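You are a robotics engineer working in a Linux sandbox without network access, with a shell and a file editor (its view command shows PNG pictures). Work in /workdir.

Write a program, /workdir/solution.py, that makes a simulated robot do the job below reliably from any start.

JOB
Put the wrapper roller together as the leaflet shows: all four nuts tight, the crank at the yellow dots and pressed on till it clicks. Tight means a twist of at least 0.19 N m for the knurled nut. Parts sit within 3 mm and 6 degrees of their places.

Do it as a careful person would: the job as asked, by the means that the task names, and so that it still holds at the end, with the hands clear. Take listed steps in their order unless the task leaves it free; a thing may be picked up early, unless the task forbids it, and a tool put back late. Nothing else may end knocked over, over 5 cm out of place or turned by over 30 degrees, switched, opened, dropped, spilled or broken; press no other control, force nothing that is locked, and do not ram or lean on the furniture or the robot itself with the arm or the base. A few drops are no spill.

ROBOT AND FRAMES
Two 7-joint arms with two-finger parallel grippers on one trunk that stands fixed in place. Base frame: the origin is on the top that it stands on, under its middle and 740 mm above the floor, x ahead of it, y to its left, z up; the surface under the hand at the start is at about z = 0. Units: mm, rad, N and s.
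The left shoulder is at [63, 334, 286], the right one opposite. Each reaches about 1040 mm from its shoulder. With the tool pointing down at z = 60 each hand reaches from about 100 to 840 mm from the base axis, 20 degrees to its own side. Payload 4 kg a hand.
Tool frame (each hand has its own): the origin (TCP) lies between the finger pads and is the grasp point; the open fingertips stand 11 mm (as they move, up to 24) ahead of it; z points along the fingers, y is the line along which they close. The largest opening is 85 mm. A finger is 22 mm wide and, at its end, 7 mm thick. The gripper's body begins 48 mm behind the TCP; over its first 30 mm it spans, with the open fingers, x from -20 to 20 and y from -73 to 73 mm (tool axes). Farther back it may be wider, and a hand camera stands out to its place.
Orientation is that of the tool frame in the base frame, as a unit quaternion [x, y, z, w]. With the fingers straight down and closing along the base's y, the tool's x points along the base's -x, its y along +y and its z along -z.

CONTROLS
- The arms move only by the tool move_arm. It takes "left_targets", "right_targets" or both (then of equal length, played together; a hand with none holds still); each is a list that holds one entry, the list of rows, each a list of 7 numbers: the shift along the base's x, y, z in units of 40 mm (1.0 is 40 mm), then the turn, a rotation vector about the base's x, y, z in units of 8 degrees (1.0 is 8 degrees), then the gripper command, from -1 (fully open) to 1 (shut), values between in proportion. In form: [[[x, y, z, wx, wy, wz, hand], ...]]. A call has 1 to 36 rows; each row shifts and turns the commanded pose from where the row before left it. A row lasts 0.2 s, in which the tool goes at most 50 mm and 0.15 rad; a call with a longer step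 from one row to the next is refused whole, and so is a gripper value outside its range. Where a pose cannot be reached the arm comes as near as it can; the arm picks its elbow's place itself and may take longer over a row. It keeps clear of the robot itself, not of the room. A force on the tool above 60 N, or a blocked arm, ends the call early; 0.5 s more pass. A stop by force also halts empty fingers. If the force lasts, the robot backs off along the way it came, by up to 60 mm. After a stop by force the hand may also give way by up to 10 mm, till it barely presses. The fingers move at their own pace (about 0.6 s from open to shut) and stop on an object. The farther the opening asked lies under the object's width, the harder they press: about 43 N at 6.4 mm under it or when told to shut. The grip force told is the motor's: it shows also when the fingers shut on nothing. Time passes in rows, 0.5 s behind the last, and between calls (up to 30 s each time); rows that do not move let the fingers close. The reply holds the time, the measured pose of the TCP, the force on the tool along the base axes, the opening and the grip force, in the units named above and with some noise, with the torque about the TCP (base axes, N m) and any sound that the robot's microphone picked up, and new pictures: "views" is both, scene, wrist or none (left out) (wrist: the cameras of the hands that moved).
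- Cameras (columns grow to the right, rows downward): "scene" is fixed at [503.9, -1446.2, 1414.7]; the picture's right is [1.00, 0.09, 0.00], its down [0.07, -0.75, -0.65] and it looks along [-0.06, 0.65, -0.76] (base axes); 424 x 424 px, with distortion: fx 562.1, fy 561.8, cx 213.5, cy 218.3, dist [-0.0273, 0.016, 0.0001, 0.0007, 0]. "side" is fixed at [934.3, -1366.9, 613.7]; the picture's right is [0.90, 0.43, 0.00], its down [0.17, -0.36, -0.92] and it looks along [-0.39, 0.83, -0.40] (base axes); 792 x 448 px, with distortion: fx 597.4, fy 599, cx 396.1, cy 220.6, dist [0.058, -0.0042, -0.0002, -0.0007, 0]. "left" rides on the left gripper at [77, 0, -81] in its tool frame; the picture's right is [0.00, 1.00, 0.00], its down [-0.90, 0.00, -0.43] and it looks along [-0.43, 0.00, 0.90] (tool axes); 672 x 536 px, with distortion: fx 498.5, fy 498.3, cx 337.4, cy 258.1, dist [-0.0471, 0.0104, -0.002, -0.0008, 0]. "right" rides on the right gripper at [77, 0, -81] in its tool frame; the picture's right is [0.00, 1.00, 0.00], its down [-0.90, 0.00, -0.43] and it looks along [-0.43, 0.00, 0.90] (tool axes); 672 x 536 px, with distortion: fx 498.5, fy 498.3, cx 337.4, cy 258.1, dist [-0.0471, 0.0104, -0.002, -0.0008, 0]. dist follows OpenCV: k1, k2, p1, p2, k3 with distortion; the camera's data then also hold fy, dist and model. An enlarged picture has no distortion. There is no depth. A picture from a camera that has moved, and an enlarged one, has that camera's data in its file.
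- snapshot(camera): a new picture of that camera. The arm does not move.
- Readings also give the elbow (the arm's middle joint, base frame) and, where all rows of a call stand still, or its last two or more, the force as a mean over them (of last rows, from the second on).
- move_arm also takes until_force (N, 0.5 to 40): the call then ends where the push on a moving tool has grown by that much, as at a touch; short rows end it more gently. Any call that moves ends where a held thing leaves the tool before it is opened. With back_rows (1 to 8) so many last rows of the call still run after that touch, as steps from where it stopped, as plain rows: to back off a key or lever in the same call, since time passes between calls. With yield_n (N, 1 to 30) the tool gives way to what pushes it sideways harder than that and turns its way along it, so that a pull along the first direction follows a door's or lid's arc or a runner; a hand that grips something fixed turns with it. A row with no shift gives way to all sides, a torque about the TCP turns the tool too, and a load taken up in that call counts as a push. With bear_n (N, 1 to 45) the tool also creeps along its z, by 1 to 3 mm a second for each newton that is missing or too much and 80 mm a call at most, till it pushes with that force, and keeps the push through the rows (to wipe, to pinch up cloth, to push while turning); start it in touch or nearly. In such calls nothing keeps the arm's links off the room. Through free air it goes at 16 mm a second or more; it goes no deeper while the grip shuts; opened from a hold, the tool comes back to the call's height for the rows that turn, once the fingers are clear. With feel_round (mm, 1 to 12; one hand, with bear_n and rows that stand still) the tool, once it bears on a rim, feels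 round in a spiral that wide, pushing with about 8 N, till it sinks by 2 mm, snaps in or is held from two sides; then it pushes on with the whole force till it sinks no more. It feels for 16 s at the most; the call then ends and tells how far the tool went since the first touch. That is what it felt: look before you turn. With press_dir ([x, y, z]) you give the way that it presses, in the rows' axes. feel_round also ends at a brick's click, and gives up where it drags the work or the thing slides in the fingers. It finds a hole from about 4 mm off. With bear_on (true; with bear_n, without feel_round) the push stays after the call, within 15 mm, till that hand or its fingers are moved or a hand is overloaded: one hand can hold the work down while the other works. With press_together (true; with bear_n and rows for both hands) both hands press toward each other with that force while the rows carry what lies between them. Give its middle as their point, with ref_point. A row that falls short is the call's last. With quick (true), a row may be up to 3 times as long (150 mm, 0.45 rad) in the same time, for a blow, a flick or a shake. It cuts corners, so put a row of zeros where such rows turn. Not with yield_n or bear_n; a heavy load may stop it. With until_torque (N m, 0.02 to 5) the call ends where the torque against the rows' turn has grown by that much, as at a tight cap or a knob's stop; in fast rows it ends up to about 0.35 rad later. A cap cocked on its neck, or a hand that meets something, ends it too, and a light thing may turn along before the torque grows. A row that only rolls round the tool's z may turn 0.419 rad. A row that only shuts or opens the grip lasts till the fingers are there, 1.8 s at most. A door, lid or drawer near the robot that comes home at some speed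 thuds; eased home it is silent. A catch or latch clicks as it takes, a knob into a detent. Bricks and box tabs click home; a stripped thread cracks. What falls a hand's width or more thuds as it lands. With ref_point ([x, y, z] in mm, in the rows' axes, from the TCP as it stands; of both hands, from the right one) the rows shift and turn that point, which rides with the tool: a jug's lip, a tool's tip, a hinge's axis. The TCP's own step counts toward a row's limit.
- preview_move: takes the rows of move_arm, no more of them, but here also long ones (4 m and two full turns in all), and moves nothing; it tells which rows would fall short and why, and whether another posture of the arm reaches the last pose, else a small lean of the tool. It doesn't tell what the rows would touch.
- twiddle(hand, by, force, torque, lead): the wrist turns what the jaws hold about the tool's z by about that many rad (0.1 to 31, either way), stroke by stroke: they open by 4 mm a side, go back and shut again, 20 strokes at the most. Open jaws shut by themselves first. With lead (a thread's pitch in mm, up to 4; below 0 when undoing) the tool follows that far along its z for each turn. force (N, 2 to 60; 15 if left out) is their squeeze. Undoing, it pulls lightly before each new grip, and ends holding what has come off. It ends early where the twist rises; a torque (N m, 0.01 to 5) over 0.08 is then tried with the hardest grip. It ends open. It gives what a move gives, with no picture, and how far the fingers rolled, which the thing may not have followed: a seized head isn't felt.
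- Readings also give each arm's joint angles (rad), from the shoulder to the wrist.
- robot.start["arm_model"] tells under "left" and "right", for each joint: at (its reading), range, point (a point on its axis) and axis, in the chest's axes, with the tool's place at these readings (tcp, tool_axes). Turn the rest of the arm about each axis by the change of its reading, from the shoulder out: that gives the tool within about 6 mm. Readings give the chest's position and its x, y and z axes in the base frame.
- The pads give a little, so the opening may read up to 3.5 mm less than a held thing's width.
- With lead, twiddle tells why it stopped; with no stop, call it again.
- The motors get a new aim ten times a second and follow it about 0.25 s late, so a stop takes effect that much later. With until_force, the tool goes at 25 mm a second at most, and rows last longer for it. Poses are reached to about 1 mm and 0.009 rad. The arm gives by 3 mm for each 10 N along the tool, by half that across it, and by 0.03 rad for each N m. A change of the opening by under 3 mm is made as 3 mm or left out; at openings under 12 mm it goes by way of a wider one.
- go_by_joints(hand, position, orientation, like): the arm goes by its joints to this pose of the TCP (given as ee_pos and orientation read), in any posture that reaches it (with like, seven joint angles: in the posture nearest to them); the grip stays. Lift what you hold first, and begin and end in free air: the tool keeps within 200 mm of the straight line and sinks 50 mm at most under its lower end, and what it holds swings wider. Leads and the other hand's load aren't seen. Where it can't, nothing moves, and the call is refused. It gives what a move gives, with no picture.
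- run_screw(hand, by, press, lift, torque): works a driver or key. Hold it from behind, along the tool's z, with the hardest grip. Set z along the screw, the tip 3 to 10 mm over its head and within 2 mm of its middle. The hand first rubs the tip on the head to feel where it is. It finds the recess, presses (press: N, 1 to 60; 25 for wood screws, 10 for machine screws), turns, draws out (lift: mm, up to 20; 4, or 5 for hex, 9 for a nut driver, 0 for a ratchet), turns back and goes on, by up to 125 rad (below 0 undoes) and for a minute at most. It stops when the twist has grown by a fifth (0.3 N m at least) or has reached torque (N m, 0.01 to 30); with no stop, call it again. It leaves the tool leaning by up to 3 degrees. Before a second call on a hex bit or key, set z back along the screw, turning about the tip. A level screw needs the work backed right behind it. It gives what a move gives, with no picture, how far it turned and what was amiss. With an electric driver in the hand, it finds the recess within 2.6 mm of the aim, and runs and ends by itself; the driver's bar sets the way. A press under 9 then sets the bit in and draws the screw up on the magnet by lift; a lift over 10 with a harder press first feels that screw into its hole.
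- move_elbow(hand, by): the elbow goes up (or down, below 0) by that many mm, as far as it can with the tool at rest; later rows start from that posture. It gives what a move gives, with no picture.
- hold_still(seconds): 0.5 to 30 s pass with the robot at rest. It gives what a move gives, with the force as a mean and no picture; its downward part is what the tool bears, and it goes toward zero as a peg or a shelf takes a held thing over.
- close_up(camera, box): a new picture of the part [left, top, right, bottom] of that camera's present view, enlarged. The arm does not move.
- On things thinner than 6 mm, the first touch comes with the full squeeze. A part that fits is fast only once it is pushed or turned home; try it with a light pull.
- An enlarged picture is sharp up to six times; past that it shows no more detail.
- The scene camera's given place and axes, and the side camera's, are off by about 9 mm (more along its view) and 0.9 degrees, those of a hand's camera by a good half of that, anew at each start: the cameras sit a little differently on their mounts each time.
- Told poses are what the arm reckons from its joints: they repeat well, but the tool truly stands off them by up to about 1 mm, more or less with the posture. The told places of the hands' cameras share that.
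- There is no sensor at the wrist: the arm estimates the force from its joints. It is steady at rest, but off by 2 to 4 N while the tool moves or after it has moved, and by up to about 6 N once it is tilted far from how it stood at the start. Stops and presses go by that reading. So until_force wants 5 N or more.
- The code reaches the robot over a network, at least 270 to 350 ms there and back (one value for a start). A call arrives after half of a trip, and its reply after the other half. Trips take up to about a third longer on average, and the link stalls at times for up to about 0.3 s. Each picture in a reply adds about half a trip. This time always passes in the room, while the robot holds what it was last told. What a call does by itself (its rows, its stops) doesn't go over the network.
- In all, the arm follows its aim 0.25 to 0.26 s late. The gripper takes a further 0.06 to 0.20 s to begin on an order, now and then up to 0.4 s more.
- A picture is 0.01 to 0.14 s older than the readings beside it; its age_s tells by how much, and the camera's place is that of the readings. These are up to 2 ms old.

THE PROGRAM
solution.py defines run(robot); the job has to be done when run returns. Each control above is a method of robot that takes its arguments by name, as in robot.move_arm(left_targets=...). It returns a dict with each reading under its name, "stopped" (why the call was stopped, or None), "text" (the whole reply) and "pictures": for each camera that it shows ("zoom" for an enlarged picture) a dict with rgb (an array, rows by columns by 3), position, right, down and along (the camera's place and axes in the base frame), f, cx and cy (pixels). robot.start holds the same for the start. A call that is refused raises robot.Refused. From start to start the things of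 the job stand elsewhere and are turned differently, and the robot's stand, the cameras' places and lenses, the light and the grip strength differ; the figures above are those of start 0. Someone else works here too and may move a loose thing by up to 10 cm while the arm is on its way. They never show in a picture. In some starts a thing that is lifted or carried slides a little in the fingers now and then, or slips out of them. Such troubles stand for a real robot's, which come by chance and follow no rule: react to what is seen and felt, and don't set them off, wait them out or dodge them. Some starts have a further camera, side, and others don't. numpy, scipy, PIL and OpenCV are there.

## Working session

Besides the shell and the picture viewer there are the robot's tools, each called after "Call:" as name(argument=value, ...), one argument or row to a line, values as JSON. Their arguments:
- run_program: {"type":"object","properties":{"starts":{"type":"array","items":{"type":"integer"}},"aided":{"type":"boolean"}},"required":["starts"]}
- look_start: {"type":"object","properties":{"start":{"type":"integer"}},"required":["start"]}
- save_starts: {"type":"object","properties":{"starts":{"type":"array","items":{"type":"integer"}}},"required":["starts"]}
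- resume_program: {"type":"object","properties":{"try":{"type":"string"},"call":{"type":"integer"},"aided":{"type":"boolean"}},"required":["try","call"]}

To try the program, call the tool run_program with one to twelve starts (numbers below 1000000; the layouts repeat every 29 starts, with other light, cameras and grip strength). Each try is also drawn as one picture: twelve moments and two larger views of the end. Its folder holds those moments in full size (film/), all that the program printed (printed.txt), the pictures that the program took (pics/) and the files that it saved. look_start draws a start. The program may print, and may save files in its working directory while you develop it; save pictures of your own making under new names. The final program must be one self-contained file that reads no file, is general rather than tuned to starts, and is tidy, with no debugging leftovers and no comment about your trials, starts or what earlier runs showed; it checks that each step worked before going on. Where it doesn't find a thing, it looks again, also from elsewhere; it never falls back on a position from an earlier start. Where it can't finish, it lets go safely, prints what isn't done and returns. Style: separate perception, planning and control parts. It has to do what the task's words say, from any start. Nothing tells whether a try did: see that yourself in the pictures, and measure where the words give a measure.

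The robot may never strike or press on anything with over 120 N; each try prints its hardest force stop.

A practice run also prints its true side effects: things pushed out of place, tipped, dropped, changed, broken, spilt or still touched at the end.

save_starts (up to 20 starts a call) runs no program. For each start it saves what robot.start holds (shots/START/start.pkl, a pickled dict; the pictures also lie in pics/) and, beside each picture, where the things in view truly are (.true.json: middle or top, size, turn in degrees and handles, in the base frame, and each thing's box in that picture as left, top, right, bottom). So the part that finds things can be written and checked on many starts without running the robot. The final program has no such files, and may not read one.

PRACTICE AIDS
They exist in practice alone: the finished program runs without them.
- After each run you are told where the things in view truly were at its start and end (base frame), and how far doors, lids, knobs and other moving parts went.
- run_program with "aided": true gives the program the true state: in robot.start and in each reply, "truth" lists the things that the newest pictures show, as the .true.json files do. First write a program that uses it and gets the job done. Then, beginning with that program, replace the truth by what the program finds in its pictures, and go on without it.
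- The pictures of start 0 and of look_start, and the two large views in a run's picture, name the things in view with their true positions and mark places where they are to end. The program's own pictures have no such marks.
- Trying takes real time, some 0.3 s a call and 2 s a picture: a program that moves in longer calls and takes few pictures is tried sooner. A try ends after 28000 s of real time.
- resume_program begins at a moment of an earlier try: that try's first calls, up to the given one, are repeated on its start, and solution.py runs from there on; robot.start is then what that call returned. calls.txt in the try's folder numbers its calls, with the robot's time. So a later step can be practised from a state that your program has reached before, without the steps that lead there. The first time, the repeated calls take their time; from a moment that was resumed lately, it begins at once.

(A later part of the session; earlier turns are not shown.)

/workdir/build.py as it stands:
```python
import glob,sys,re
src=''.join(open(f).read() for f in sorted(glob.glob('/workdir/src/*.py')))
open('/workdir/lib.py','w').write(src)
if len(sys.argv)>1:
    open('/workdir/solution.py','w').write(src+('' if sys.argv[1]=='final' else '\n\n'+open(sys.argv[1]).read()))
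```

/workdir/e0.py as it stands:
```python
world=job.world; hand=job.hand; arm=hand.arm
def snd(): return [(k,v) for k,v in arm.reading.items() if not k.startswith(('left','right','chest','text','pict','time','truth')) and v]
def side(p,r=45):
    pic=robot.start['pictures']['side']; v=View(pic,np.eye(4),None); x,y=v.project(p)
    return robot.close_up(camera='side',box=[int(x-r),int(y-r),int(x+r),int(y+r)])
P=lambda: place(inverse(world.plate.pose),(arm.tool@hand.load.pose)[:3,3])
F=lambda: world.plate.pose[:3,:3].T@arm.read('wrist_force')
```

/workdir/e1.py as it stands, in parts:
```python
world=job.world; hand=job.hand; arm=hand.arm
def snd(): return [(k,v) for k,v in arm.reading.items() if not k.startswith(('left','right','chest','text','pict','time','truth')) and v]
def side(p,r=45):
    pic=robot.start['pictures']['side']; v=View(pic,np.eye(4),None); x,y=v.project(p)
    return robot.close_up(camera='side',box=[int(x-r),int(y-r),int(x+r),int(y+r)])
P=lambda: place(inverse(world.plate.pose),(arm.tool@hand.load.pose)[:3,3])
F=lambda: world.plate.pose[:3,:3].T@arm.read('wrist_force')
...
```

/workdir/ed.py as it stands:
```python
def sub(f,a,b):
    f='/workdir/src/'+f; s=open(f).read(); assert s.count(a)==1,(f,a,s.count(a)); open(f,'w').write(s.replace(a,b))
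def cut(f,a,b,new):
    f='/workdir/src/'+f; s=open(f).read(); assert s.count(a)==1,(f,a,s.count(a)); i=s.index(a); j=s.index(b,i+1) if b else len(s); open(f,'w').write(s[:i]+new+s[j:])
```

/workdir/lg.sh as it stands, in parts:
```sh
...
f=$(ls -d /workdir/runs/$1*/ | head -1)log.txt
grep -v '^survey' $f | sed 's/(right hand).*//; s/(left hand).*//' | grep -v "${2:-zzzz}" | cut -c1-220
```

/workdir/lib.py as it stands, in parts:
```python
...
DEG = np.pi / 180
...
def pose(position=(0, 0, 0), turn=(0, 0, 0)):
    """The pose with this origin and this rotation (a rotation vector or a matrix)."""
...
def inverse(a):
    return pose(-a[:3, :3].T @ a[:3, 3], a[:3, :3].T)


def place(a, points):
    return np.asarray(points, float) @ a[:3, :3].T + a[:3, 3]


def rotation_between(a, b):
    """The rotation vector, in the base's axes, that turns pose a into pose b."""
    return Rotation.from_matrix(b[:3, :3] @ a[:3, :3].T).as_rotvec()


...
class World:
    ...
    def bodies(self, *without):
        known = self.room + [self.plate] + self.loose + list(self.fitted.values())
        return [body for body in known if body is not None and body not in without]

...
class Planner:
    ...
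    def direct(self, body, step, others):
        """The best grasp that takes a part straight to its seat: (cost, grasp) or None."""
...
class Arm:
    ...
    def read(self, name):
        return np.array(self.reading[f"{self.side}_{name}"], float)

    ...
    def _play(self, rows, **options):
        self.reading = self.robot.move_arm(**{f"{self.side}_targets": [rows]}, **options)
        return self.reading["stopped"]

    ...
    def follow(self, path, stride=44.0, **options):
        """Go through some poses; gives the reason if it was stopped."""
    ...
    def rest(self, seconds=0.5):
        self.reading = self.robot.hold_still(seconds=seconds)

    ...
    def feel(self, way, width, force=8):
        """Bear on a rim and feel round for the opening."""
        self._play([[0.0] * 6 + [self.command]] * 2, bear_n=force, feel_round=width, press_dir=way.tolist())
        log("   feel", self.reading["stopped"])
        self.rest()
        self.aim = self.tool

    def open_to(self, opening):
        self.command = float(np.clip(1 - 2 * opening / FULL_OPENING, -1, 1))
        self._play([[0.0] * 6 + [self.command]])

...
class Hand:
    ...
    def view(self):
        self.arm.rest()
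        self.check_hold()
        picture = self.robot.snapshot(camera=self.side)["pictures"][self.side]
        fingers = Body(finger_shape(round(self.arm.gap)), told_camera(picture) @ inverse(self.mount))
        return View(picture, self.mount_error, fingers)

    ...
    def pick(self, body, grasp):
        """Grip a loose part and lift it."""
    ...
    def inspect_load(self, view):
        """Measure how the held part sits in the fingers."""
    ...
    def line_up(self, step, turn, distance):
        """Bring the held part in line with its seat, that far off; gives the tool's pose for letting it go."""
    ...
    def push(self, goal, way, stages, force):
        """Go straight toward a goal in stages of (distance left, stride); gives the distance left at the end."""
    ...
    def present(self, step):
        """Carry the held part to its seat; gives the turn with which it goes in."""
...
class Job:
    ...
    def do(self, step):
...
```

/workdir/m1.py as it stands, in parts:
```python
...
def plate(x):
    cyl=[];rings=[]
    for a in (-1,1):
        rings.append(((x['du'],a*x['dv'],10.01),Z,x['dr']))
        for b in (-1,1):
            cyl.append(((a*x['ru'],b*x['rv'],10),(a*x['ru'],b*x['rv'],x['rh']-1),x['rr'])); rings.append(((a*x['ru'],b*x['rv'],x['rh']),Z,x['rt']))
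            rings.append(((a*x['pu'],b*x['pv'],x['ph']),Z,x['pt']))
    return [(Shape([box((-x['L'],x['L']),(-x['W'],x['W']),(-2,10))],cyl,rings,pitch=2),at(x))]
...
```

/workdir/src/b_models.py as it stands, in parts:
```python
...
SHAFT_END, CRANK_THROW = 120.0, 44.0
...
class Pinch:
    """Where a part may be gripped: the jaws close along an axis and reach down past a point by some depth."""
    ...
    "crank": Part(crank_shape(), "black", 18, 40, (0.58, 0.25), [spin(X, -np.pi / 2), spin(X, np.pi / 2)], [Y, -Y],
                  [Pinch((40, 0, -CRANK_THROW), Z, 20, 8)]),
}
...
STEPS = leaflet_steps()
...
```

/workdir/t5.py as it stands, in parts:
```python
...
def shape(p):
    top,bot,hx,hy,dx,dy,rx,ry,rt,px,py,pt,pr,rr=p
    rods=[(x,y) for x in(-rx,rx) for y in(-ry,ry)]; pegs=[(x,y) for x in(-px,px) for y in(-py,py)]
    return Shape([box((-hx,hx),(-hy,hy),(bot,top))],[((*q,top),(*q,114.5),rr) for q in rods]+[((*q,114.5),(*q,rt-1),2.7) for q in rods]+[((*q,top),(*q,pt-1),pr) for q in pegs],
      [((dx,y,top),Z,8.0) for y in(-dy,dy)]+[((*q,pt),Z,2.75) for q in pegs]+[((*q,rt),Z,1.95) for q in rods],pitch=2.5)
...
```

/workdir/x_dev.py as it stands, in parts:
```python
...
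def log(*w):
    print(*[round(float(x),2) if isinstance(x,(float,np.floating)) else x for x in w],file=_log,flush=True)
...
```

```bash
cd /workdir; grep -v 'plate \[\|guide\|load\|line up' runs/027*/log.txt | sed 's/array//g;s/(right hand).*//' | cut -c1-300;  ls runs/027*/pics/*.png | grep -v scene| tail -5
```

```text
  pick ramp [ 526.48 -486.66   29.  ] off [-0.32 -0.48 -0.  ] -0.09 support 0.88 lean 0
  gap 40.0 25.4 [ 1.2 -1.7  0.9]
  pushed [ 0.26  0.13 -3.33] [-0.06  0.06  0.07] [ 1.   0.1 -1.5] [-0.13 -0.11  0.09]
  pick crank [ 718.18 -490.97   10.  ] off [-0.61 -0.43 -0.  ] 0.35 support 0.7 lean 0
  gap 20.1 24.1 [-1.  -1.7  0.1]
   stopped stopped in row 26 
  pushed [-0.36  0.3   0.75] [-0.12 -0.06  0.05] [ 1.9 -2.  -0.1] [ 0.12 -0.08  0.18]
[103.52   0.36  62.31] []
[]
[]
[('drive roller', ([ 1.75,  1.36, 62.33]), -135.0, 90)]
[('drive roller', ([ 1.75,  1.36, 62.33]), -135.0, 90)]
[('drive roller', ([ 1.75,  1.36, 62.33]), -135.0, 90)]
[[-3.05  3.05]
 [-2.2   2.2 ]
 [-3.05  3.05]
 [ 0.03  2.53]
 [-3.05  3.05]
 [-2.04  2.04]
 [-3.05  3.05]] 0.8
[128.33  -0.29  78.53] [ 3.05 -2.18  1.3 ] []
8 [127.27   0.35  78.53] [ 7.43 -2.74  1.1 ] [] 1.5 [('drive roller', ([ 1.75,  1.36, 62.33]), -135.0, 90)]
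12 [127.27   0.06  79.33] [12.24 -1.74  1.  ] [] 2.0 [('drive roller', ([ 1.75,  1.36, 62.33]), -134.0, 90)]
16 [127.2    0.13  79.83] [16.77 -2.57  0.9 ] [] 2.0 [('drive roller', ([ 1.75,  1.36, 63.33]), -134.0, 90)]
20 [126.84   0.06  80.13] [19.59 -2.28  1.4 ] [] 2.1 [('drive roller', ([ 1.75,  1.36, 63.33]), -134.0, 90)]
25 [126.56   0.06  80.63] [25.39 -2.55 -2.3 ] [] 2.0 [('drive roller', ([ 1.75,  1.36, 63.33]), -133.0, 89)]
30 [126.7    0.49  81.33] [30.69 -2.04 -3.4 ] [] 2.0 [('drive roller', ([ 1.75,  1.36, 63.33]), -132.0, 89)]
36 [123.45   0.48  81.43] [32.6  -1.68 -3.7 ] [] 2.1 [('drive roller', ([-1.08,  1.35, 63.33]), -132.0, 89)]
[123.45   0.48  81.63] [32.25 -1.61 -3.5 ]
[('drive roller', ([-1.08,  1.35, 62.33]), -135.0, 90)]
[('drive roller', ([-1.08,  1.35, 62.33]), -135.0, 90)]
runs/027_start10/pics/577_right.png
runs/027_start10/pics/593_right.png
runs/027_start10/pics/595_zoom.png
runs/027_start10/pics/612_zoom.png
runs/027_start10/pics/618_right.png
```

```bash
cd /workdir && python3 - <<'EOF'
import cv2,numpy as np
ims=[cv2.imread(f'runs/027_start10/pics/{n}.png') for n in ('593_right','595_zoom','612_zoom','618_right')]
cv2.imwrite('v/m.png',np.hstack([cv2.resize(i,None,fx=400/i.shape[0],fy=400/i.shape[0]) for i in ims]))
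EOF
```

```text
(no output)
```

View /workdir/v/m.png

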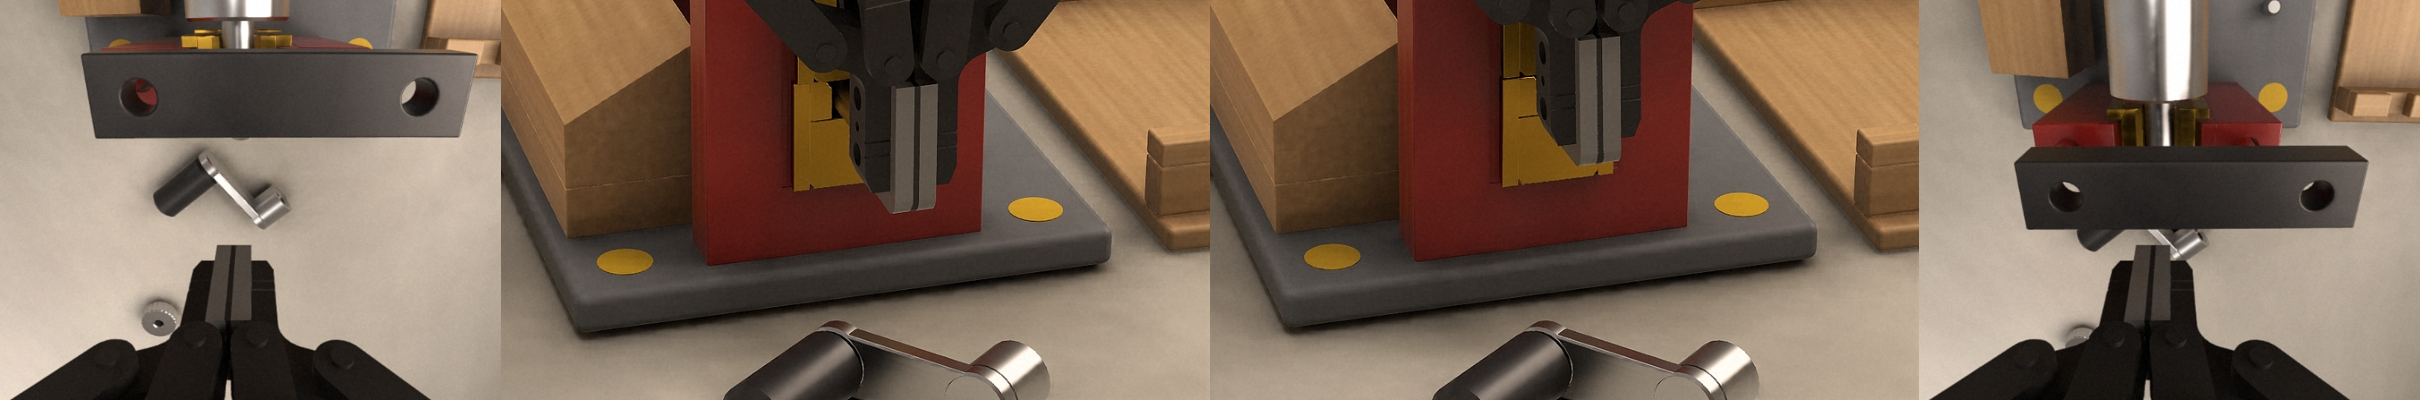

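```bash
cd /workdir; python3 - <<'EOF'
from ed import *
sub('b_models.py','Pinch((40, 0, -CRANK_THROW), Z, 20, 8)','Pinch((35, 0, -CRANK_THROW), Z, 20, 8)')
EOF
python3 build.py x_dev.py; cat e0.py - > e1.py <<'EOF'
job.do(STEPS[14]); step=STEPS[16]
plans=[(*p,b) for b in world.loose if b.kind=='crank' for p in [hand.planner.direct(b,step,world.bodies(b))] if p]
_,grasp,body=min(plans,key=lambda p:p[0])
hand.pick(body,grasp); turn=hand.present(step)
goal,way=hand.line_up(step,turn,step.entry+5)
S=place(world.plate.pose,(120,0,50))
left=hand.push(goal,way,[(-4,1)],6); log(P(),snd())
if left>12: arm.feel(way,3,5); log(P(),snd())
def tr():
    r=robot.snapshot(camera='side'); return [(t['name'],place(inverse(world.plate.pose),t['centre']),t['yaw'],t['tilt']) for t in r['truth'] if t['name'] in('crank','drive roller')]
for f in (8,11,14,17,20,23,26,29):
    t=robot.last['time_s']; arm._play([[0.0]*6+[arm.command]]*3,bear_n=f,press_dir=(-way).tolist()); s=snd(); log(f,P(),F(),arm.read('torque'),arm.gap,rotation_between(goal,arm.tool)/DEG,s,tr())
    if s: log(arm.reading['text'][-300:]); break
arm.rest(); log(P(),F()); arm.aim=arm.tool; side(S,40); hand.inspect_load(hand.view())
for k in range(10):
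    arm.follow([pose(2*way)@arm.aim],5); s=snd(); arm.rest(); log(P(),F(),s,tr())
    if F()[0]<-6: break
side(S,40)
hand.load=None; arm.open_to(45); log(snd(),tr()); arm.follow([pose(60*Z)@arm.aim],15); log(snd())
for k in range(3): arm.rest(1); log(tr())
side(S,40); hand.view()
EOF
```

```text
(no output)
```

Call:
resume_program(
  try="018_start10",
  call=468,
  aided=true,
)

```text
start 10: the program ran to its end; ended at 990 s after 111 calls; force stops 0; side effects: none; picture: runs/028_start10/film.png
truly, at the start (base frame, mm): side frame middle [229.0, -301.0, 44.0], turned -40.0 degrees; bridge bar middle [54.0, -429.0, 6.0], turned -35.0 degrees; bearing block middle [320.0, -210.0, 17.0], turned 151.0 degrees; bearing block middle [219.0, -142.0, 17.0], turned -30.0 degrees; dough ramp middle [196.0, -488.0, 29.0], turned 100.0 degrees; side frame middle [389.0, -537.0, 44.0], turned -46.0 degrees; bridge bar middle [525.0, -577.0, 6.0], turned 35.0 degrees; bearing block middle [611.0, -420.0, 17.0], turned 77.0 degrees; bearing block middle [355.0, -729.0, 17.0], turned -9.0 degrees; dough ramp middle [527.0, -486.0, 29.0], turned -37.0 degrees; drive roller middle [449.0, -298.0, 29.0], turned 44.0 degrees; pressure roller middle [492.0, -242.0, 29.0], turned 44.0 degrees; knurled nut middle [231.0, -214.0, 7.0], turned 115.0 degrees; knurled nut middle [505.0, -623.0, 7.0], turned -29.0 degrees; knurled nut middle [599.0, -612.0, 7.0], turned -148.0 degrees; crank middle [720.0, -491.0, 10.0], turned 36.0 degrees
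truly, at the end (base frame, mm): side frame middle [418.0, -445.0, 58.0], turned 135.0 degrees; bridge bar middle [425.0, -437.0, 136.0], turned 135.0 degrees; bearing block middle [418.0, -446.0, 53.0], turned -45.0 degrees; bearing block middle [298.0, -325.0, 86.0], turned -45.0 degrees; dough ramp middle [196.0, -488.0, 29.0], turned 100.0 degrees; side frame middle [297.0, -325.0, 58.0], turned -45.0 degrees; bridge bar middle [296.0, -326.0, 109.0], turned 135.0 degrees; bearing block middle [298.0, -325.0, 53.0], turned 135.0 degrees; bearing block middle [419.0, -446.0, 86.0], turned -45.0 degrees; dough ramp middle [318.0, -425.0, 43.0], turned -45.0 degrees; drive roller middle [363.0, -390.0, 62.0], turned -135.0 degrees; pressure roller middle [354.0, -382.0, 95.0], turned 45.0 degrees; knurled nut middle [170.0, -247.0, 7.0], turned 67.0 degrees; knurled nut middle [231.0, -214.0, 7.0], turned 115.0 degrees; knurled nut middle [505.0, -623.0, 7.0], turned -29.0 degrees; knurled nut middle [599.0, -612.0, 7.0], turned -148.0 degrees
```

```bash
cd /workdir; grep -v 'plate \[\|guide\|line up' runs/028*/log.txt | sed 's/array//g;s/(right hand).*//' | cut -c1-260;  ls runs/028*/pics/*.png | grep -v side| tail -5
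```

```text
  pick ramp [ 526.48 -486.66   29.  ] off [-0.32 -0.48 -0.  ] -0.09 support 0.88 lean 0
  gap 40.0 25.4 [ 1.2 -1.7  0.9]
  load [-1.33  0.08  0.63] [ 0.04 -0.13 -0.3 ] 0.85 40.0
  load [ 0.03  0.1  -0.81] [-0.21 -0.02 -0.01] 0.84 40.0
  load [0.   0.08 0.13] [-0.15  0.03  0.03] 0.83 40.0
  pushed [-0.61 -0.61 -2.64] [0.02 0.03 0.12] [ 0.7 -2.3 -0.1] [-0.09  0.12  0.08]
  pick crank [ 718.21 -491.05   10.  ] off [-0.57 -0.51 -0.  ] 0.27 support 0.66 lean 0
  gap 20.1 24.0 [-0.5 -1.9  1.9]
  load [-0.48 -0.1  -0.35] [-0.35 -0.44  0.17] 0.67 20.1
  load [ 0.06 -0.03 -0.21] [-0.28  0.16  0.02] 0.69 20.1
  pushed [-0.4   1.21  0.91] [-0.62  0.05  0.02] [ 2.8 -4.2  1. ] [ 0.02 -0.31  0.22]
[103.2    0.6   62.61] []
8 [103.16   0.6   62.62] [ 8.13 -0.33  0.  ] [-0.02 -0.32  0.22] 20.1 [-0.71 -0.16  0.17] [] [('drive roller', ([ 1.75,  1.36, 62.33]), 42.0, 90)]
11 [102.66   0.77  63.02] [10.11 -0.47 -0.8 ] [-0.05 -0.44  0.27] 20.1 [-0.8  -0.37  0.17] [] [('drive roller', ([ 1.75,  1.36, 62.33]), 34.0, 90)]
14 [101.94   0.65  63.08] [14.28 -0.39  0.6 ] [ 0.04 -0.42  0.39] 20.1 [-1.04 -0.65  0.38] [] [('drive roller', ([ 1.75,  1.36, 62.33]), 44.0, 90)]
17 [100.69   1.18  62.99] [14.   -0.53 -0.1 ] [-0.11 -0.63  0.44] 20.1 [-1.17 -0.96  0.38] [('heard', 'snap')] [('drive roller', ([ 1.75,  1.36, 62.33]), 44.0, 90)]
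er_force: 24.2
right_joint angles: [-0.101, 0.597, 0.246, 1.883, -0.216, 0.656, -0.304]
right_elbow: [296.0, -360.1, 633.0]
right joints allow a turn about the tool's z of: [3.491, -4.538]
chest position: [-0.1, -0.1, 285.8]
chest axes: [[1.0, 0.0, 0.0], [0.0, 1.0, 0.0], [0.0, 0.0, 1.0]]
heard: snap
[100.69   1.18  62.99] [13.65 -0.46  0.  ]
  load [1.29 0.48 0.  ] [ 0.48 -0.5  -0.86] 0.72 20.1
[102.18   0.6   62.96] [12.66 -1.03  0.9 ] [] [('drive roller', ([ 1.75,  1.36, 62.33]), 45.0, 90)]
[102.39   0.6   62.9 ] [ 8.91 -0.83  1.8 ] [] [('drive roller', ([ 1.75,  1.36, 62.33]), 45.0, 90)]
[102.42   0.51  62.99] [ 7.29 -0.9   0.5 ] [] [('drive roller', ([ 1.75,  1.36, 62.33]), 45.0, 90)]
[102.43   0.56  62.98] [ 3.4  -1.26  1.7 ] [] [('drive roller', ([ 1.75,  1.36, 62.33]), 46.0, 90)]
[102.65   0.39  62.78] [ 1.98 -0.7   2.9 ] [] [('drive roller', ([ 1.75,  1.36, 62.33]), 49.0, 90)]
[103.16  -0.01  62.56] [-1.7  -0.29  4.2 ] [] [('drive roller', ([ 2.46,  0.66, 62.33]), -141.0, 90)]
[104.46  -0.2   62.66] [-2.26 -0.01  4.8 ] [] [('drive roller', ([ 3.88,  0.66, 62.33]), -138.0, 90)]
[107.11  -0.4   62.51] [-2.47 -1.92  2.8 ] [] [('drive roller', ([ 6.  ,  1.37, 62.33]), -137.0, 90)]
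[108.31  -0.18  62.41] [-2.4  -1.84  3.3 ] [] [('drive roller', ([ 7.41,  1.38, 62.33]), -137.0, 90)]
[108.95  -0.07  62.6 ] [-4.1  -2.27  4.4 ] [] [('drive roller', ([ 8.12,  0.67, 62.33]), -148.0, 90)]
[] [('drive roller', ([ 7.41,  1.38, 62.33]), -135.0, 90)]
[]
[('drive roller', ([ 7.41,  1.38, 62.33]), -135.0, 90)]
[('drive roller', ([ 7.41,  1.38, 62.33]), -135.0, 90)]
[('drive roller', ([ 7.41,  1.38, 62.33]), -135.0, 90)]
runs/028_start10/pics/587_zoom.png
runs/028_start10/pics/589_right.png
runs/028_start10/pics/622_zoom.png
runs/028_start10/pics/633_zoom.png
runs/028_start10/pics/635_right.png
```

```bash
cd /workdir && python3 - <<'EOF'
import cv2,numpy as np
ims=[cv2.imread(f'runs/028_start10/pics/{n}.png') for n in ('587_zoom','622_zoom','633_zoom','635_right')]
cv2.imwrite('v/m.png',np.hstack([cv2.resize(i,None,fx=300/i.shape[0],fy=300/i.shape[0]) for i in ims]))
EOF
```

```text
(no output)
```

View /workdir/v/m.png

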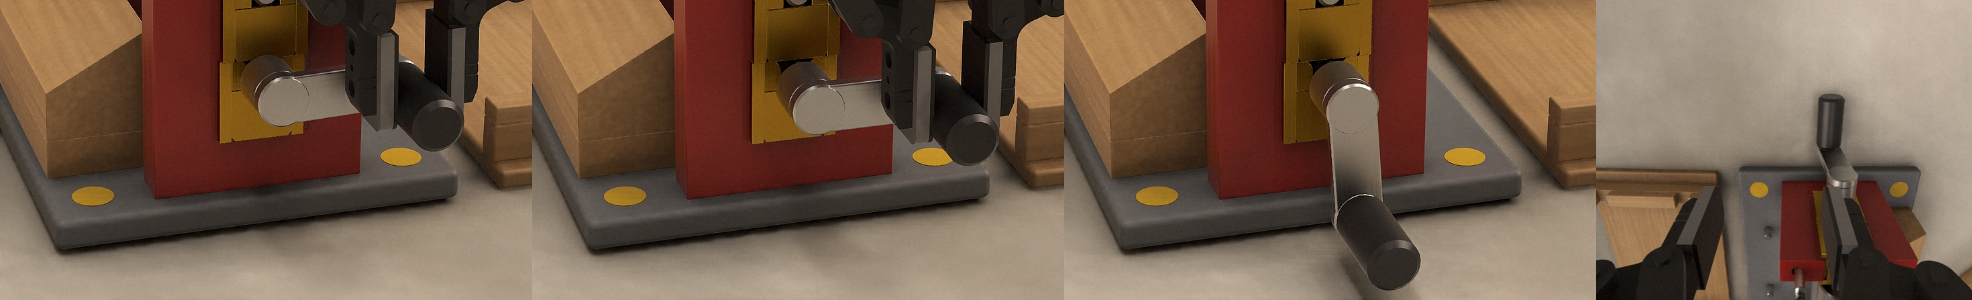

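```bash
cd /workdir && wc -l src/*.py x_dev.py e0.py e1.py && cat src/a_geometry.py src/b_models.py
```

```text
  183 src/a_geometry.py
  214 src/b_models.py
  273 src/c_perception.py
  159 src/d_finding.py
  309 src/e_planning.py
  114 src/f_control.py
  233 src/g_hand.py
  103 src/h_job.py
   44 x_dev.py
    7 e0.py
   28 e1.py
 1667 total
import functools
import itertools
from dataclasses import dataclass, field

import cv2
import numpy as np
from scipy.optimize import least_squares
from scipy.spatial import ConvexHull
from scipy.spatial.transform import Rotation

# ======================================================================================
# GEOMETRY: poses are 4 x 4 matrices, lengths are mm, angles are rad
# ======================================================================================

X, Y, Z = np.eye(3)
DEG = np.pi / 180


def log(*words):
    pass


def pose(position=(0, 0, 0), turn=(0, 0, 0)):
    """The pose with this origin and this rotation (a rotation vector or a matrix)."""
    turn = np.asarray(turn, float)
    result = np.eye(4)
    result[:3, :3] = turn if turn.ndim == 2 else cv2.Rodrigues(turn)[0]
    result[:3, 3] = position
    return result


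def spin(axis, angle):
    return pose(turn=np.asarray(axis, float) * angle)


def inverse(a):
    return pose(-a[:3, :3].T @ a[:3, 3], a[:3, :3].T)


def place(a, points):
    return np.asarray(points, float) @ a[:3, :3].T + a[:3, 3]


def rotation_between(a, b):
    """The rotation vector, in the base's axes, that turns pose a into pose b."""
    return Rotation.from_matrix(b[:3, :3] @ a[:3, :3].T).as_rotvec()


def pose_error(a, b):
    """The shift and the turn that take pose a to pose b."""
    return np.r_[b[:3, 3] - a[:3, 3], rotation_between(a, b)]


def heading(a):
    return np.arctan2(a[1, 0], a[0, 0])


def wrap(angle):
    return (angle + np.pi) % (2 * np.pi) - np.pi


def norm(v):
    return np.linalg.norm(v, axis=-1)


def unit(v):
    v = np.asarray(v, float)
    return v / np.maximum(norm(v), 1e-12)[..., None]


def nudged(a, step, about):
    """Pose a, turned by step[3:] about a point and shifted by step[:3]."""
    return pose(about + step[:3], step[3:]) @ pose(-about) @ a


def across(axis):
    """Two unit vectors at right angles to an axis and to each other."""
    first = unit(np.cross(axis, Z if abs(axis[2]) < 0.9 else Y))
    return first, np.cross(axis, first)


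def circle(centre, axis, radius, count):
    """Points on a circle, and its direction at each."""
    first, second = across(axis)
    angle = np.arange(count)[:, None] * 2 * np.pi / count
    return (centre + radius * (np.cos(angle) * first + np.sin(angle) * second),
            np.cos(angle) * second - np.sin(angle) * first)


def box(xs, ys, zs):
    return np.array(list(itertools.product(xs, ys, zs)), float)


def prism(xs, profile):
    """A convex (y, z) profile drawn out along x."""
    return np.array([(x, y, z) for x in xs for y, z in profile], float)


def mirrored(corners, axis):
    return [corners, corners * (1 - 2 * axis)]


class Shape:
    """A rigid thing made of convex blocks and cylinders, with the edges that a camera may see.

    A cylinder is (one end, the other end, radius); a ring is a drawn circle (centre, axis, radius).
    """

    def __init__(self, blocks=(), cylinders=(), rings=(), pitch=1.5):
        self.cylinders = [(np.array(a, float), np.array(b, float), r) for a, b, r in cylinders]
        self.pitch = pitch
        self.pieces = list(blocks) + [
            np.vstack([circle(end, unit(b - a), r, 16)[0] for end in (a, b)]) for a, b, r in self.cylinders]
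        faces = [np.unique(ConvexHull(piece).equations.round(6), axis=0) for piece in self.pieces]
        self.planes = np.tile([0, 0, 0, -1.0], (len(faces), max(map(len, faces)), 1))
        for planes, face in zip(self.planes, faces):
            planes[:len(face)] = face
        self.corners = np.vstack(self.pieces)
        self.centre = (self.corners.min(0) + self.corners.max(0)) / 2
        self.radius = norm(self.corners - self.centre).max()
        self.middles = np.array([piece.mean(0) for piece in self.pieces])
        self.radii = np.array([norm(piece - piece.mean(0)).max() for piece in self.pieces])
        lines = [line for piece, face in zip(blocks, faces) for line in self._creases(piece, face)]
        lines += [circle(np.array(c, float), axis, r, max(12, int(2 * np.pi * r / pitch))) for c, axis, r in rings]
        self.points = np.vstack([p for p, _ in lines] + [np.zeros((0, 3))])
        self.directions = np.vstack([d for _, d in lines] + [np.zeros((0, 3))])

    def _samples(self, a, b):
        count = max(1, int(norm(b - a) / self.pitch))
        share = (np.arange(count)[:, None] + 0.5) / count
        return a + share * (b - a), np.tile(unit(b - a), (count, 1))

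    def _creases(self, piece, face):
        """Samples of a block's edges, without those that lie flat against another block."""
        touching = np.abs(piece @ face[:, :3].T + face[:, 3]) < 1e-3
        for i, j in itertools.combinations(range(len(piece)), 2):
            if np.sum(touching[i] & touching[j]) >= 2:
                points, directions = self._samples(piece[i], piece[j])
                probes = circle(np.zeros(3), directions[0], 0.1, 25)[0]
                filled = (self.distance((points[:, None] + probes).reshape(-1, 3)) < 0).reshape(-1, 25).sum(1)
                keep = (np.abs(filled - 12.5) > 1.2) & (filled < 23)
                yield points[keep], directions[keep]

    def skin(self):
        """Points spread over the surface, for tests of clearance."""
        spacing, layers = np.clip(2.5 * self.pitch, 4, 14), []
        for piece in self.pieces:
            for a, b, c in piece[ConvexHull(piece).simplices]:
                count = int(max(norm(b - a), norm(c - a), norm(c - b)) / spacing) + 1
                i, j = np.array([(i, j) for i in range(count + 1) for j in range(count + 1 - i)]).T[..., None] / count
                layers.append(a + i * (b - a) + j * (c - a))
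        points = np.vstack([self.corners] + layers)
        return points[np.unique(np.round(points / (0.7 * spacing)), axis=0, return_index=True)[1]]

    def distance(self, points):
        """A lower bound of how far points lie outside; below 0 inside."""
        return (self.planes[..., :3] @ points.T + self.planes[..., 3:]).max(1).min(0)

    def hides(self, eye, points, margin=-0.15):
        """Which points the shape, grown by a margin, hides from an eye."""
        normals = self.planes[..., :3]
        height = normals @ eye + self.planes[..., 3] - margin * norm(normals)
        rate = normals @ (points - eye).T
        rate[np.abs(rate) < 1e-9] = 1e-9
        crossing = -height[..., None] / rate
        enter = np.where(rate < 0, crossing, 0).max(1)
        leave = np.where(rate > 0, crossing, 1).min(1)
        return (enter < np.minimum(leave, 1)).any(0)

    def edges(self, eye):
        """The edge samples that an eye sees, with the flanks of the cylinders: (points, directions)."""
        lines = [(self.points, self.directions)]
        for a, b, radius in self.cylinders:
            axis = unit(b - a)
            toward = eye - a - axis * ((eye - a) @ axis)
            cosine = radius / max(norm(toward), 1.01 * radius)
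            for side in (-1, 1):
                out = radius * (cosine * unit(toward) + side * np.sqrt(1 - cosine ** 2) * np.cross(axis, unit(toward)))
                lines.append(self._samples(a + out, b + out))
        points, directions = np.vstack([p for p, _ in lines]), np.vstack([d for _, d in lines])
        seen = ~self.hides(eye, points)
        return points[seen], directions[seen]


# ======================================================================================
# MODELS: the parts, the plate and the robot
# A part's x runs along the rollers and its z up when it is in its place. The plate's
# x points to the yellow dots, and its origin lies on the table under its middle.
# ======================================================================================

PLATE_TOP = 14.0
FRAME_X, ROD_Y, ROD_TOP = 85.0, 30.0, 130.0
PEG_X, PEG_Y, PEG_TOP = 40.0, 55.0, 26.0
DOTS = np.array([(FRAME_X, -62, PLATE_TOP), (FRAME_X, 62, PLATE_TOP)])
FRAME_HEIGHT, SLOT_FLOOR = 88.5, 22.0
BLOCK_HEIGHT, BLOCK_AXIS = 33.0, 25.6
BAR_HEIGHT, NUT_HEIGHT = 12.0, 14.0
RAMP_LOW, RAMP_HIGH = 35.0, 58.0
SHAFT_END, CRANK_THROW = 120.0, 44.0
CRADLE_AXIS, CRADLE_PITCH = 29.0, 70.0


def plate_shape():
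    rods = [(x, y) for x in (-FRAME_X, FRAME_X) for y in (-ROD_Y, ROD_Y)]
    pegs = [(x, y) for x in (-PEG_X, PEG_X) for y in (-PEG_Y, PEG_Y)]
    return Shape([box((-102.6, 102.6), (-79.6, 79.6), (2, PLATE_TOP))],
                 [((*p, PLATE_TOP), (*p, ROD_TOP - 1), 2.9) for p in rods]
                 + [((*p, PLATE_TOP), (*p, PEG_TOP - 1), 4.1) for p in pegs],
                 [(dot, Z, 8.0) for dot in DOTS] + [((*p, PEG_TOP), Z, 3.0) for p in pegs]
                 + [((*p, ROD_TOP), Z, 1.95) for p in rods], pitch=2.5)


def frame_shape():
    post = prism((-9, 9), [(12.5, 0), (41, 0), (41, FRAME_HEIGHT), (14.5, FRAME_HEIGHT), (12.5, FRAME_HEIGHT - 3)])
    return Shape(mirrored(post, Y) + [box((-9, 9), (-12.5, 12.5), (0, SLOT_FLOOR))],
                 rings=[((0, y, FRAME_HEIGHT), Z, 4.0) for y in (-ROD_Y, ROD_Y)])


def block_shape():
    cheek = prism((-13, 13), [(5.4, 0), (12, 0), (12, BLOCK_HEIGHT), (7.4, BLOCK_HEIGHT), (5.4, BLOCK_HEIGHT - 3)])
    flanges = [f for pair in mirrored(box((9.75, 13), (12, 16.5), (0, BLOCK_HEIGHT)), Y) for f in mirrored(pair, X)]
    return Shape(mirrored(cheek, Y) + flanges + [box((-13, 13), (-5.4, 5.4), (0, BLOCK_AXIS - 5))], pitch=1.2)


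def bar_shape():
    return Shape([box((-9, 9), (-41, 41), (0, BAR_HEIGHT))],
                 rings=[((0, y, BAR_HEIGHT), Z, 4.0) for y in (-ROD_Y, ROD_Y)])


def nut_shape():
    """A knurled disc on a collar."""
    return Shape(cylinders=[((0, 0, 4), (0, 0, NUT_HEIGHT - 0.3), 12.5), ((0, 0, 0), (0, 0, 4), 7)],
                 rings=[((0, 0, z), Z, r) for z, r in ((NUT_HEIGHT, 12.5), (NUT_HEIGHT, 4.15), (4, 12.8), (0, 7), (0, 4.15))],
                 pitch=0.8)


def ramp_shape():
    return Shape([prism((-66, 66), [(-20, 0), (20, 0), (20, RAMP_HIGH), (-20, RAMP_LOW)])], pitch=2)


def roller_shape(end):
    """A roller about its axis; its gear is at -x."""
    return Shape(cylinders=[(-69 * X, 69 * X, 16), (-100 * X, (end - 1) * X, 5), (-109 * X, -100 * X, 16.5)],
                 rings=[(x * X, X, r) for x, r in ((-69.3, 16), (69.3, 16), (end, 4), (-100, 16.5), (-109, 16.5))])


def crank_shape():
    """The crank as it hangs, about the mouth of its hub."""
    low = -CRANK_THROW * Z
    return Shape([box((17, 22), (-9, 9), (-CRANK_THROW, 0))],
                 [(0 * X, 22 * X, 10), (low + 17 * X, low + 22 * X, 10), (low + 24 * X, low + 60.5 * X, 10)],
                 [(0 * X, X, 10), (0 * X, X, 5.5), (22 * X, X, 10), (low + 17 * X, X, 10), (low + 24 * X, X, 10),
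                  (low + 60.5 * X, X, 10), (low + 62.5 * X, X, 8)], pitch=1.2)


def cradle_shape():
    """The rollers' cradle, about the table point midway between them."""
    half = CRADLE_PITCH / 2
    walls = [box((79.5, 91), (-half - 24.5, half + 24.5), (8, CRADLE_AXIS - 5))]
    walls += [box((79.5, 91), ys, (CRADLE_AXIS - 5, 32))
              for ys in ((-half - 24.5, -half - 6.2), (6.2 - half, half - 6.2), (half + 6.2, half + 24.5))]
    return Shape([box((-100, 100), (-half - 24.5, half + 24.5), (0, 8))] + [w for p in walls for w in mirrored(p, X)],
                 pitch=2.5)


PLATE, CRADLE = plate_shape(), cradle_shape()
GEAR = Shape(cylinders=[(-109 * X, -100 * X, 16.5)])
LEAFLET = Shape([prism((-210, 210), [(0, 0), (165, 286), (165, 0)])], pitch=4)
WALL = Shape([box((-900, 900), (165, 300), (0, 900))], pitch=100)
CRADLE_Y, LEAFLET_Y = 165.0, 255.0


@dataclass
class Pinch:
    """Where a part may be gripped: the jaws close along an axis and reach down past a point by some depth."""
    point: tuple
    axis: np.ndarray
    width: float
    depth: float
    cost: float = 0.0


@dataclass
class Part:
    """A kind of part.

    It is sought by patches of its paint, of about this size and up to spread mm from its middle, and is
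    taken as found with these shares of its edges and of its paint. It can be fitted after each of its
    turns, and may lie with any of its rests upward.
    """
    shape: Shape
    paint: str
    patch: float
    spread: float
    proof: tuple
    turns: list
    rests: list
    pinches: list


NO_TURN, HALF_TURN = [np.eye(4)], [np.eye(4), spin(Z, np.pi)]
ROLLER_PINCHES = [Pinch((x, 0, 0), Y, 32, 9, abs(x) / 50) for x in (0, -20, 20)]
PARTS = {
    "frame": Part(frame_shape(), "red", 36, 30, (0.65, 0.3), HALF_TURN, [Z, X, Y, -Z],
                  [Pinch((0, y, 72), axis, width, 15, cost) for y in (-26.75, 26.75)
                   for axis, width, cost in ((X, 18, 0), (Y, 28.5, 0.6))]),
    "block": Part(block_shape(), "brass", 16, 14, (0.55, 0.15), HALF_TURN, [Z, X, Y, -Z],
                  [Pinch((0, 0, 24), X, 26, 9), Pinch((0, 0, 24), Y, 33, 9, 1.0)]),
    "bar": Part(bar_shape(), "black", 18, 35, (0.66, 0.15), HALF_TURN, [Z, X],
                [Pinch((0, y, 7), X, 18, 5) for y in (-30, 0, 30)]),
    "nut": Part(nut_shape(), "hole", 4.5, 7, (0.64, 0.02), [spin(Z, a * DEG) for a in range(0, 360, 30)], [Z, X],
                [Pinch((0, 0, 8), spin(Z, a * DEG)[:3, 0], 25, 6) for a in range(0, 180, 30)]),
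    "ramp": Part(ramp_shape(), "wood", 44, 50, (0.72, 0.6), NO_TURN, [Z, Y, -Y],
                 [Pinch((x, 0, RAMP_LOW), Y, 40, 7, abs(x) / 50) for x in (0, -20, 20)]),
    "drive roller": Part(roller_shape(SHAFT_END), "brass", 12, 20, (0.5, 0), NO_TURN, [Z], ROLLER_PINCHES),
    "pressure roller": Part(roller_shape(100), "blue", 12, 20, (0.5, 0), NO_TURN, [Z], ROLLER_PINCHES),
    "crank": Part(crank_shape(), "black", 18, 40, (0.58, 0.25), [spin(X, -np.pi / 2), spin(X, np.pi / 2)], [Y, -Y],
                  [Pinch((35, 0, -CRANK_THROW), Z, 20, 8)]),
}


@dataclass(eq=False)
class Step:
    """One part going to its seat on the plate.

    It comes from one way, and meets its guides (earlier steps, or else the plate) at entry mm from
    where it is let go; that is its seat, shifted by the release.
    """
    name: str
    kind: str
    seat: np.ndarray
    entry: float
    guides: tuple = ()
    way: tuple = (0, 0, 1)
    release: np.ndarray = field(default_factory=pose)


def leaflet_steps():
    """The steps in the leaflet's order."""
    ends = {"plain": -FRAME_X, "dotted": FRAME_X}
    frame_top = PLATE_TOP + FRAME_HEIGHT
    steps = [Step(f"{end} frame", "frame", pose((x, 0, PLATE_TOP)), ROD_TOP - PLATE_TOP) for end, x in ends.items()]
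    for level, roller, z in (("lower", "drive roller", PLATE_TOP + SLOT_FLOOR),
                             ("upper", "pressure roller", PLATE_TOP + SLOT_FLOOR + BLOCK_HEIGHT)):
        blocks = [Step(f"{level} {end} block", "block", pose((x, 0, z)), frame_top - z, (f"{end} frame",))
                  for end, x in ends.items()]
        steps += blocks + [Step(roller, roller, pose((0, 0, z + BLOCK_AXIS)), BLOCK_HEIGHT - BLOCK_AXIS + 16.5,
                                tuple(block.name for block in blocks))]
    steps += [Step(f"{end} bar", "bar", pose((x, 0, frame_top)), ROD_TOP - frame_top) for end, x in ends.items()]
    steps += [Step(f"{end} {side} nut", "nut", pose((x, y, frame_top + BAR_HEIGHT)), ROD_TOP - frame_top - BAR_HEIGHT)
              for end, x in ends.items() for side, y in (("front", -ROD_Y), ("back", ROD_Y))]
    steps += [Step(f"{side} ramp", "ramp", pose((0, y, PLATE_TOP)) @ spin(Z, turn), 7,
                   release=pose((0, 0, 8), 10 * DEG * X))
              for side, y, turn in (("front", -PEG_Y, 0), ("back", PEG_Y, np.pi))]
    hub = pose((SHAFT_END - 17, 0, PLATE_TOP + SLOT_FLOOR + BLOCK_AXIS))
    return steps + [Step("crank", "crank", hub, 17, ("drive roller",), (1, 0, 0))]


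STEPS = leaflet_steps()

TOOL_DOWN = pose(turn=np.diag([-1.0, 1, -1]))
FULL_OPENING = 85.0


def tip_reach(opening):
    """How far the fingertips stand ahead of the TCP."""
    return np.sqrt(57.5 ** 2 - (opening / 2 - 5.7) ** 2) - 33.0


@functools.cache
def finger_shape(opening):
    """The fingers and their linkages in the tool frame, at an opening in whole mm."""
    face, tip = opening / 2, tip_reach(opening)
    knuckle = 62 + 11 * np.sqrt(opening / FULL_OPENING)
    finger = [box((-11, 11), (face, face + 7.5), (tip - 38, tip)),
              box((-11, 11), (face + 7.5, face + 13.5), (tip - 40, tip - 5)),
              prism((-19.5, 19.5), [(face + 1.5, tip - 41), (face + 13, tip - 39), (20, -80), (7, -78)]),
              prism((-13.5, 13.5), [(face + 13, tip - 38), (face + 28, tip - 44), (face + 32, tip - 51),
                                    (knuckle, -73), (knuckle, -92), (30, -92)])]
    return Shape([piece for part in finger for piece in mirrored(part, Y)], pitch=12)


@functools.cache
def hand_shape(opening):
    """The whole gripper with its camera and the wrist."""
    body = [box((-20, 20), (-22, 22), (-80, -50)), box((-26, 26), (-44, 44), (-120, -75)),
            box((35, 97), (-14, 14), (-125, -76)), box((-60, -35), (-16, 16), (-122, -78)),
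            box((25, 74), (-49, 49), (-170, -132))]
    return Shape(finger_shape(opening).pieces + body, [(-92 * Z, -145 * Z, 39), (-145 * Z, -355 * Z, 48)], pitch=12)


def stand_shape(shoulders):
    """The robot's fixed parts: the post in its middle and the arms' columns."""
    return Shape([box((-108, 70), (-30, 30), (80, 122))],
                 [((0, 0, 0), (0, 0, 85), 53), ((-4, 0, 110), (-200, 0, 820), 23)]
                 + [((x, y, 0), (x, y, z + 50), 50) for x, y, z in shoulders], pitch=12)
```

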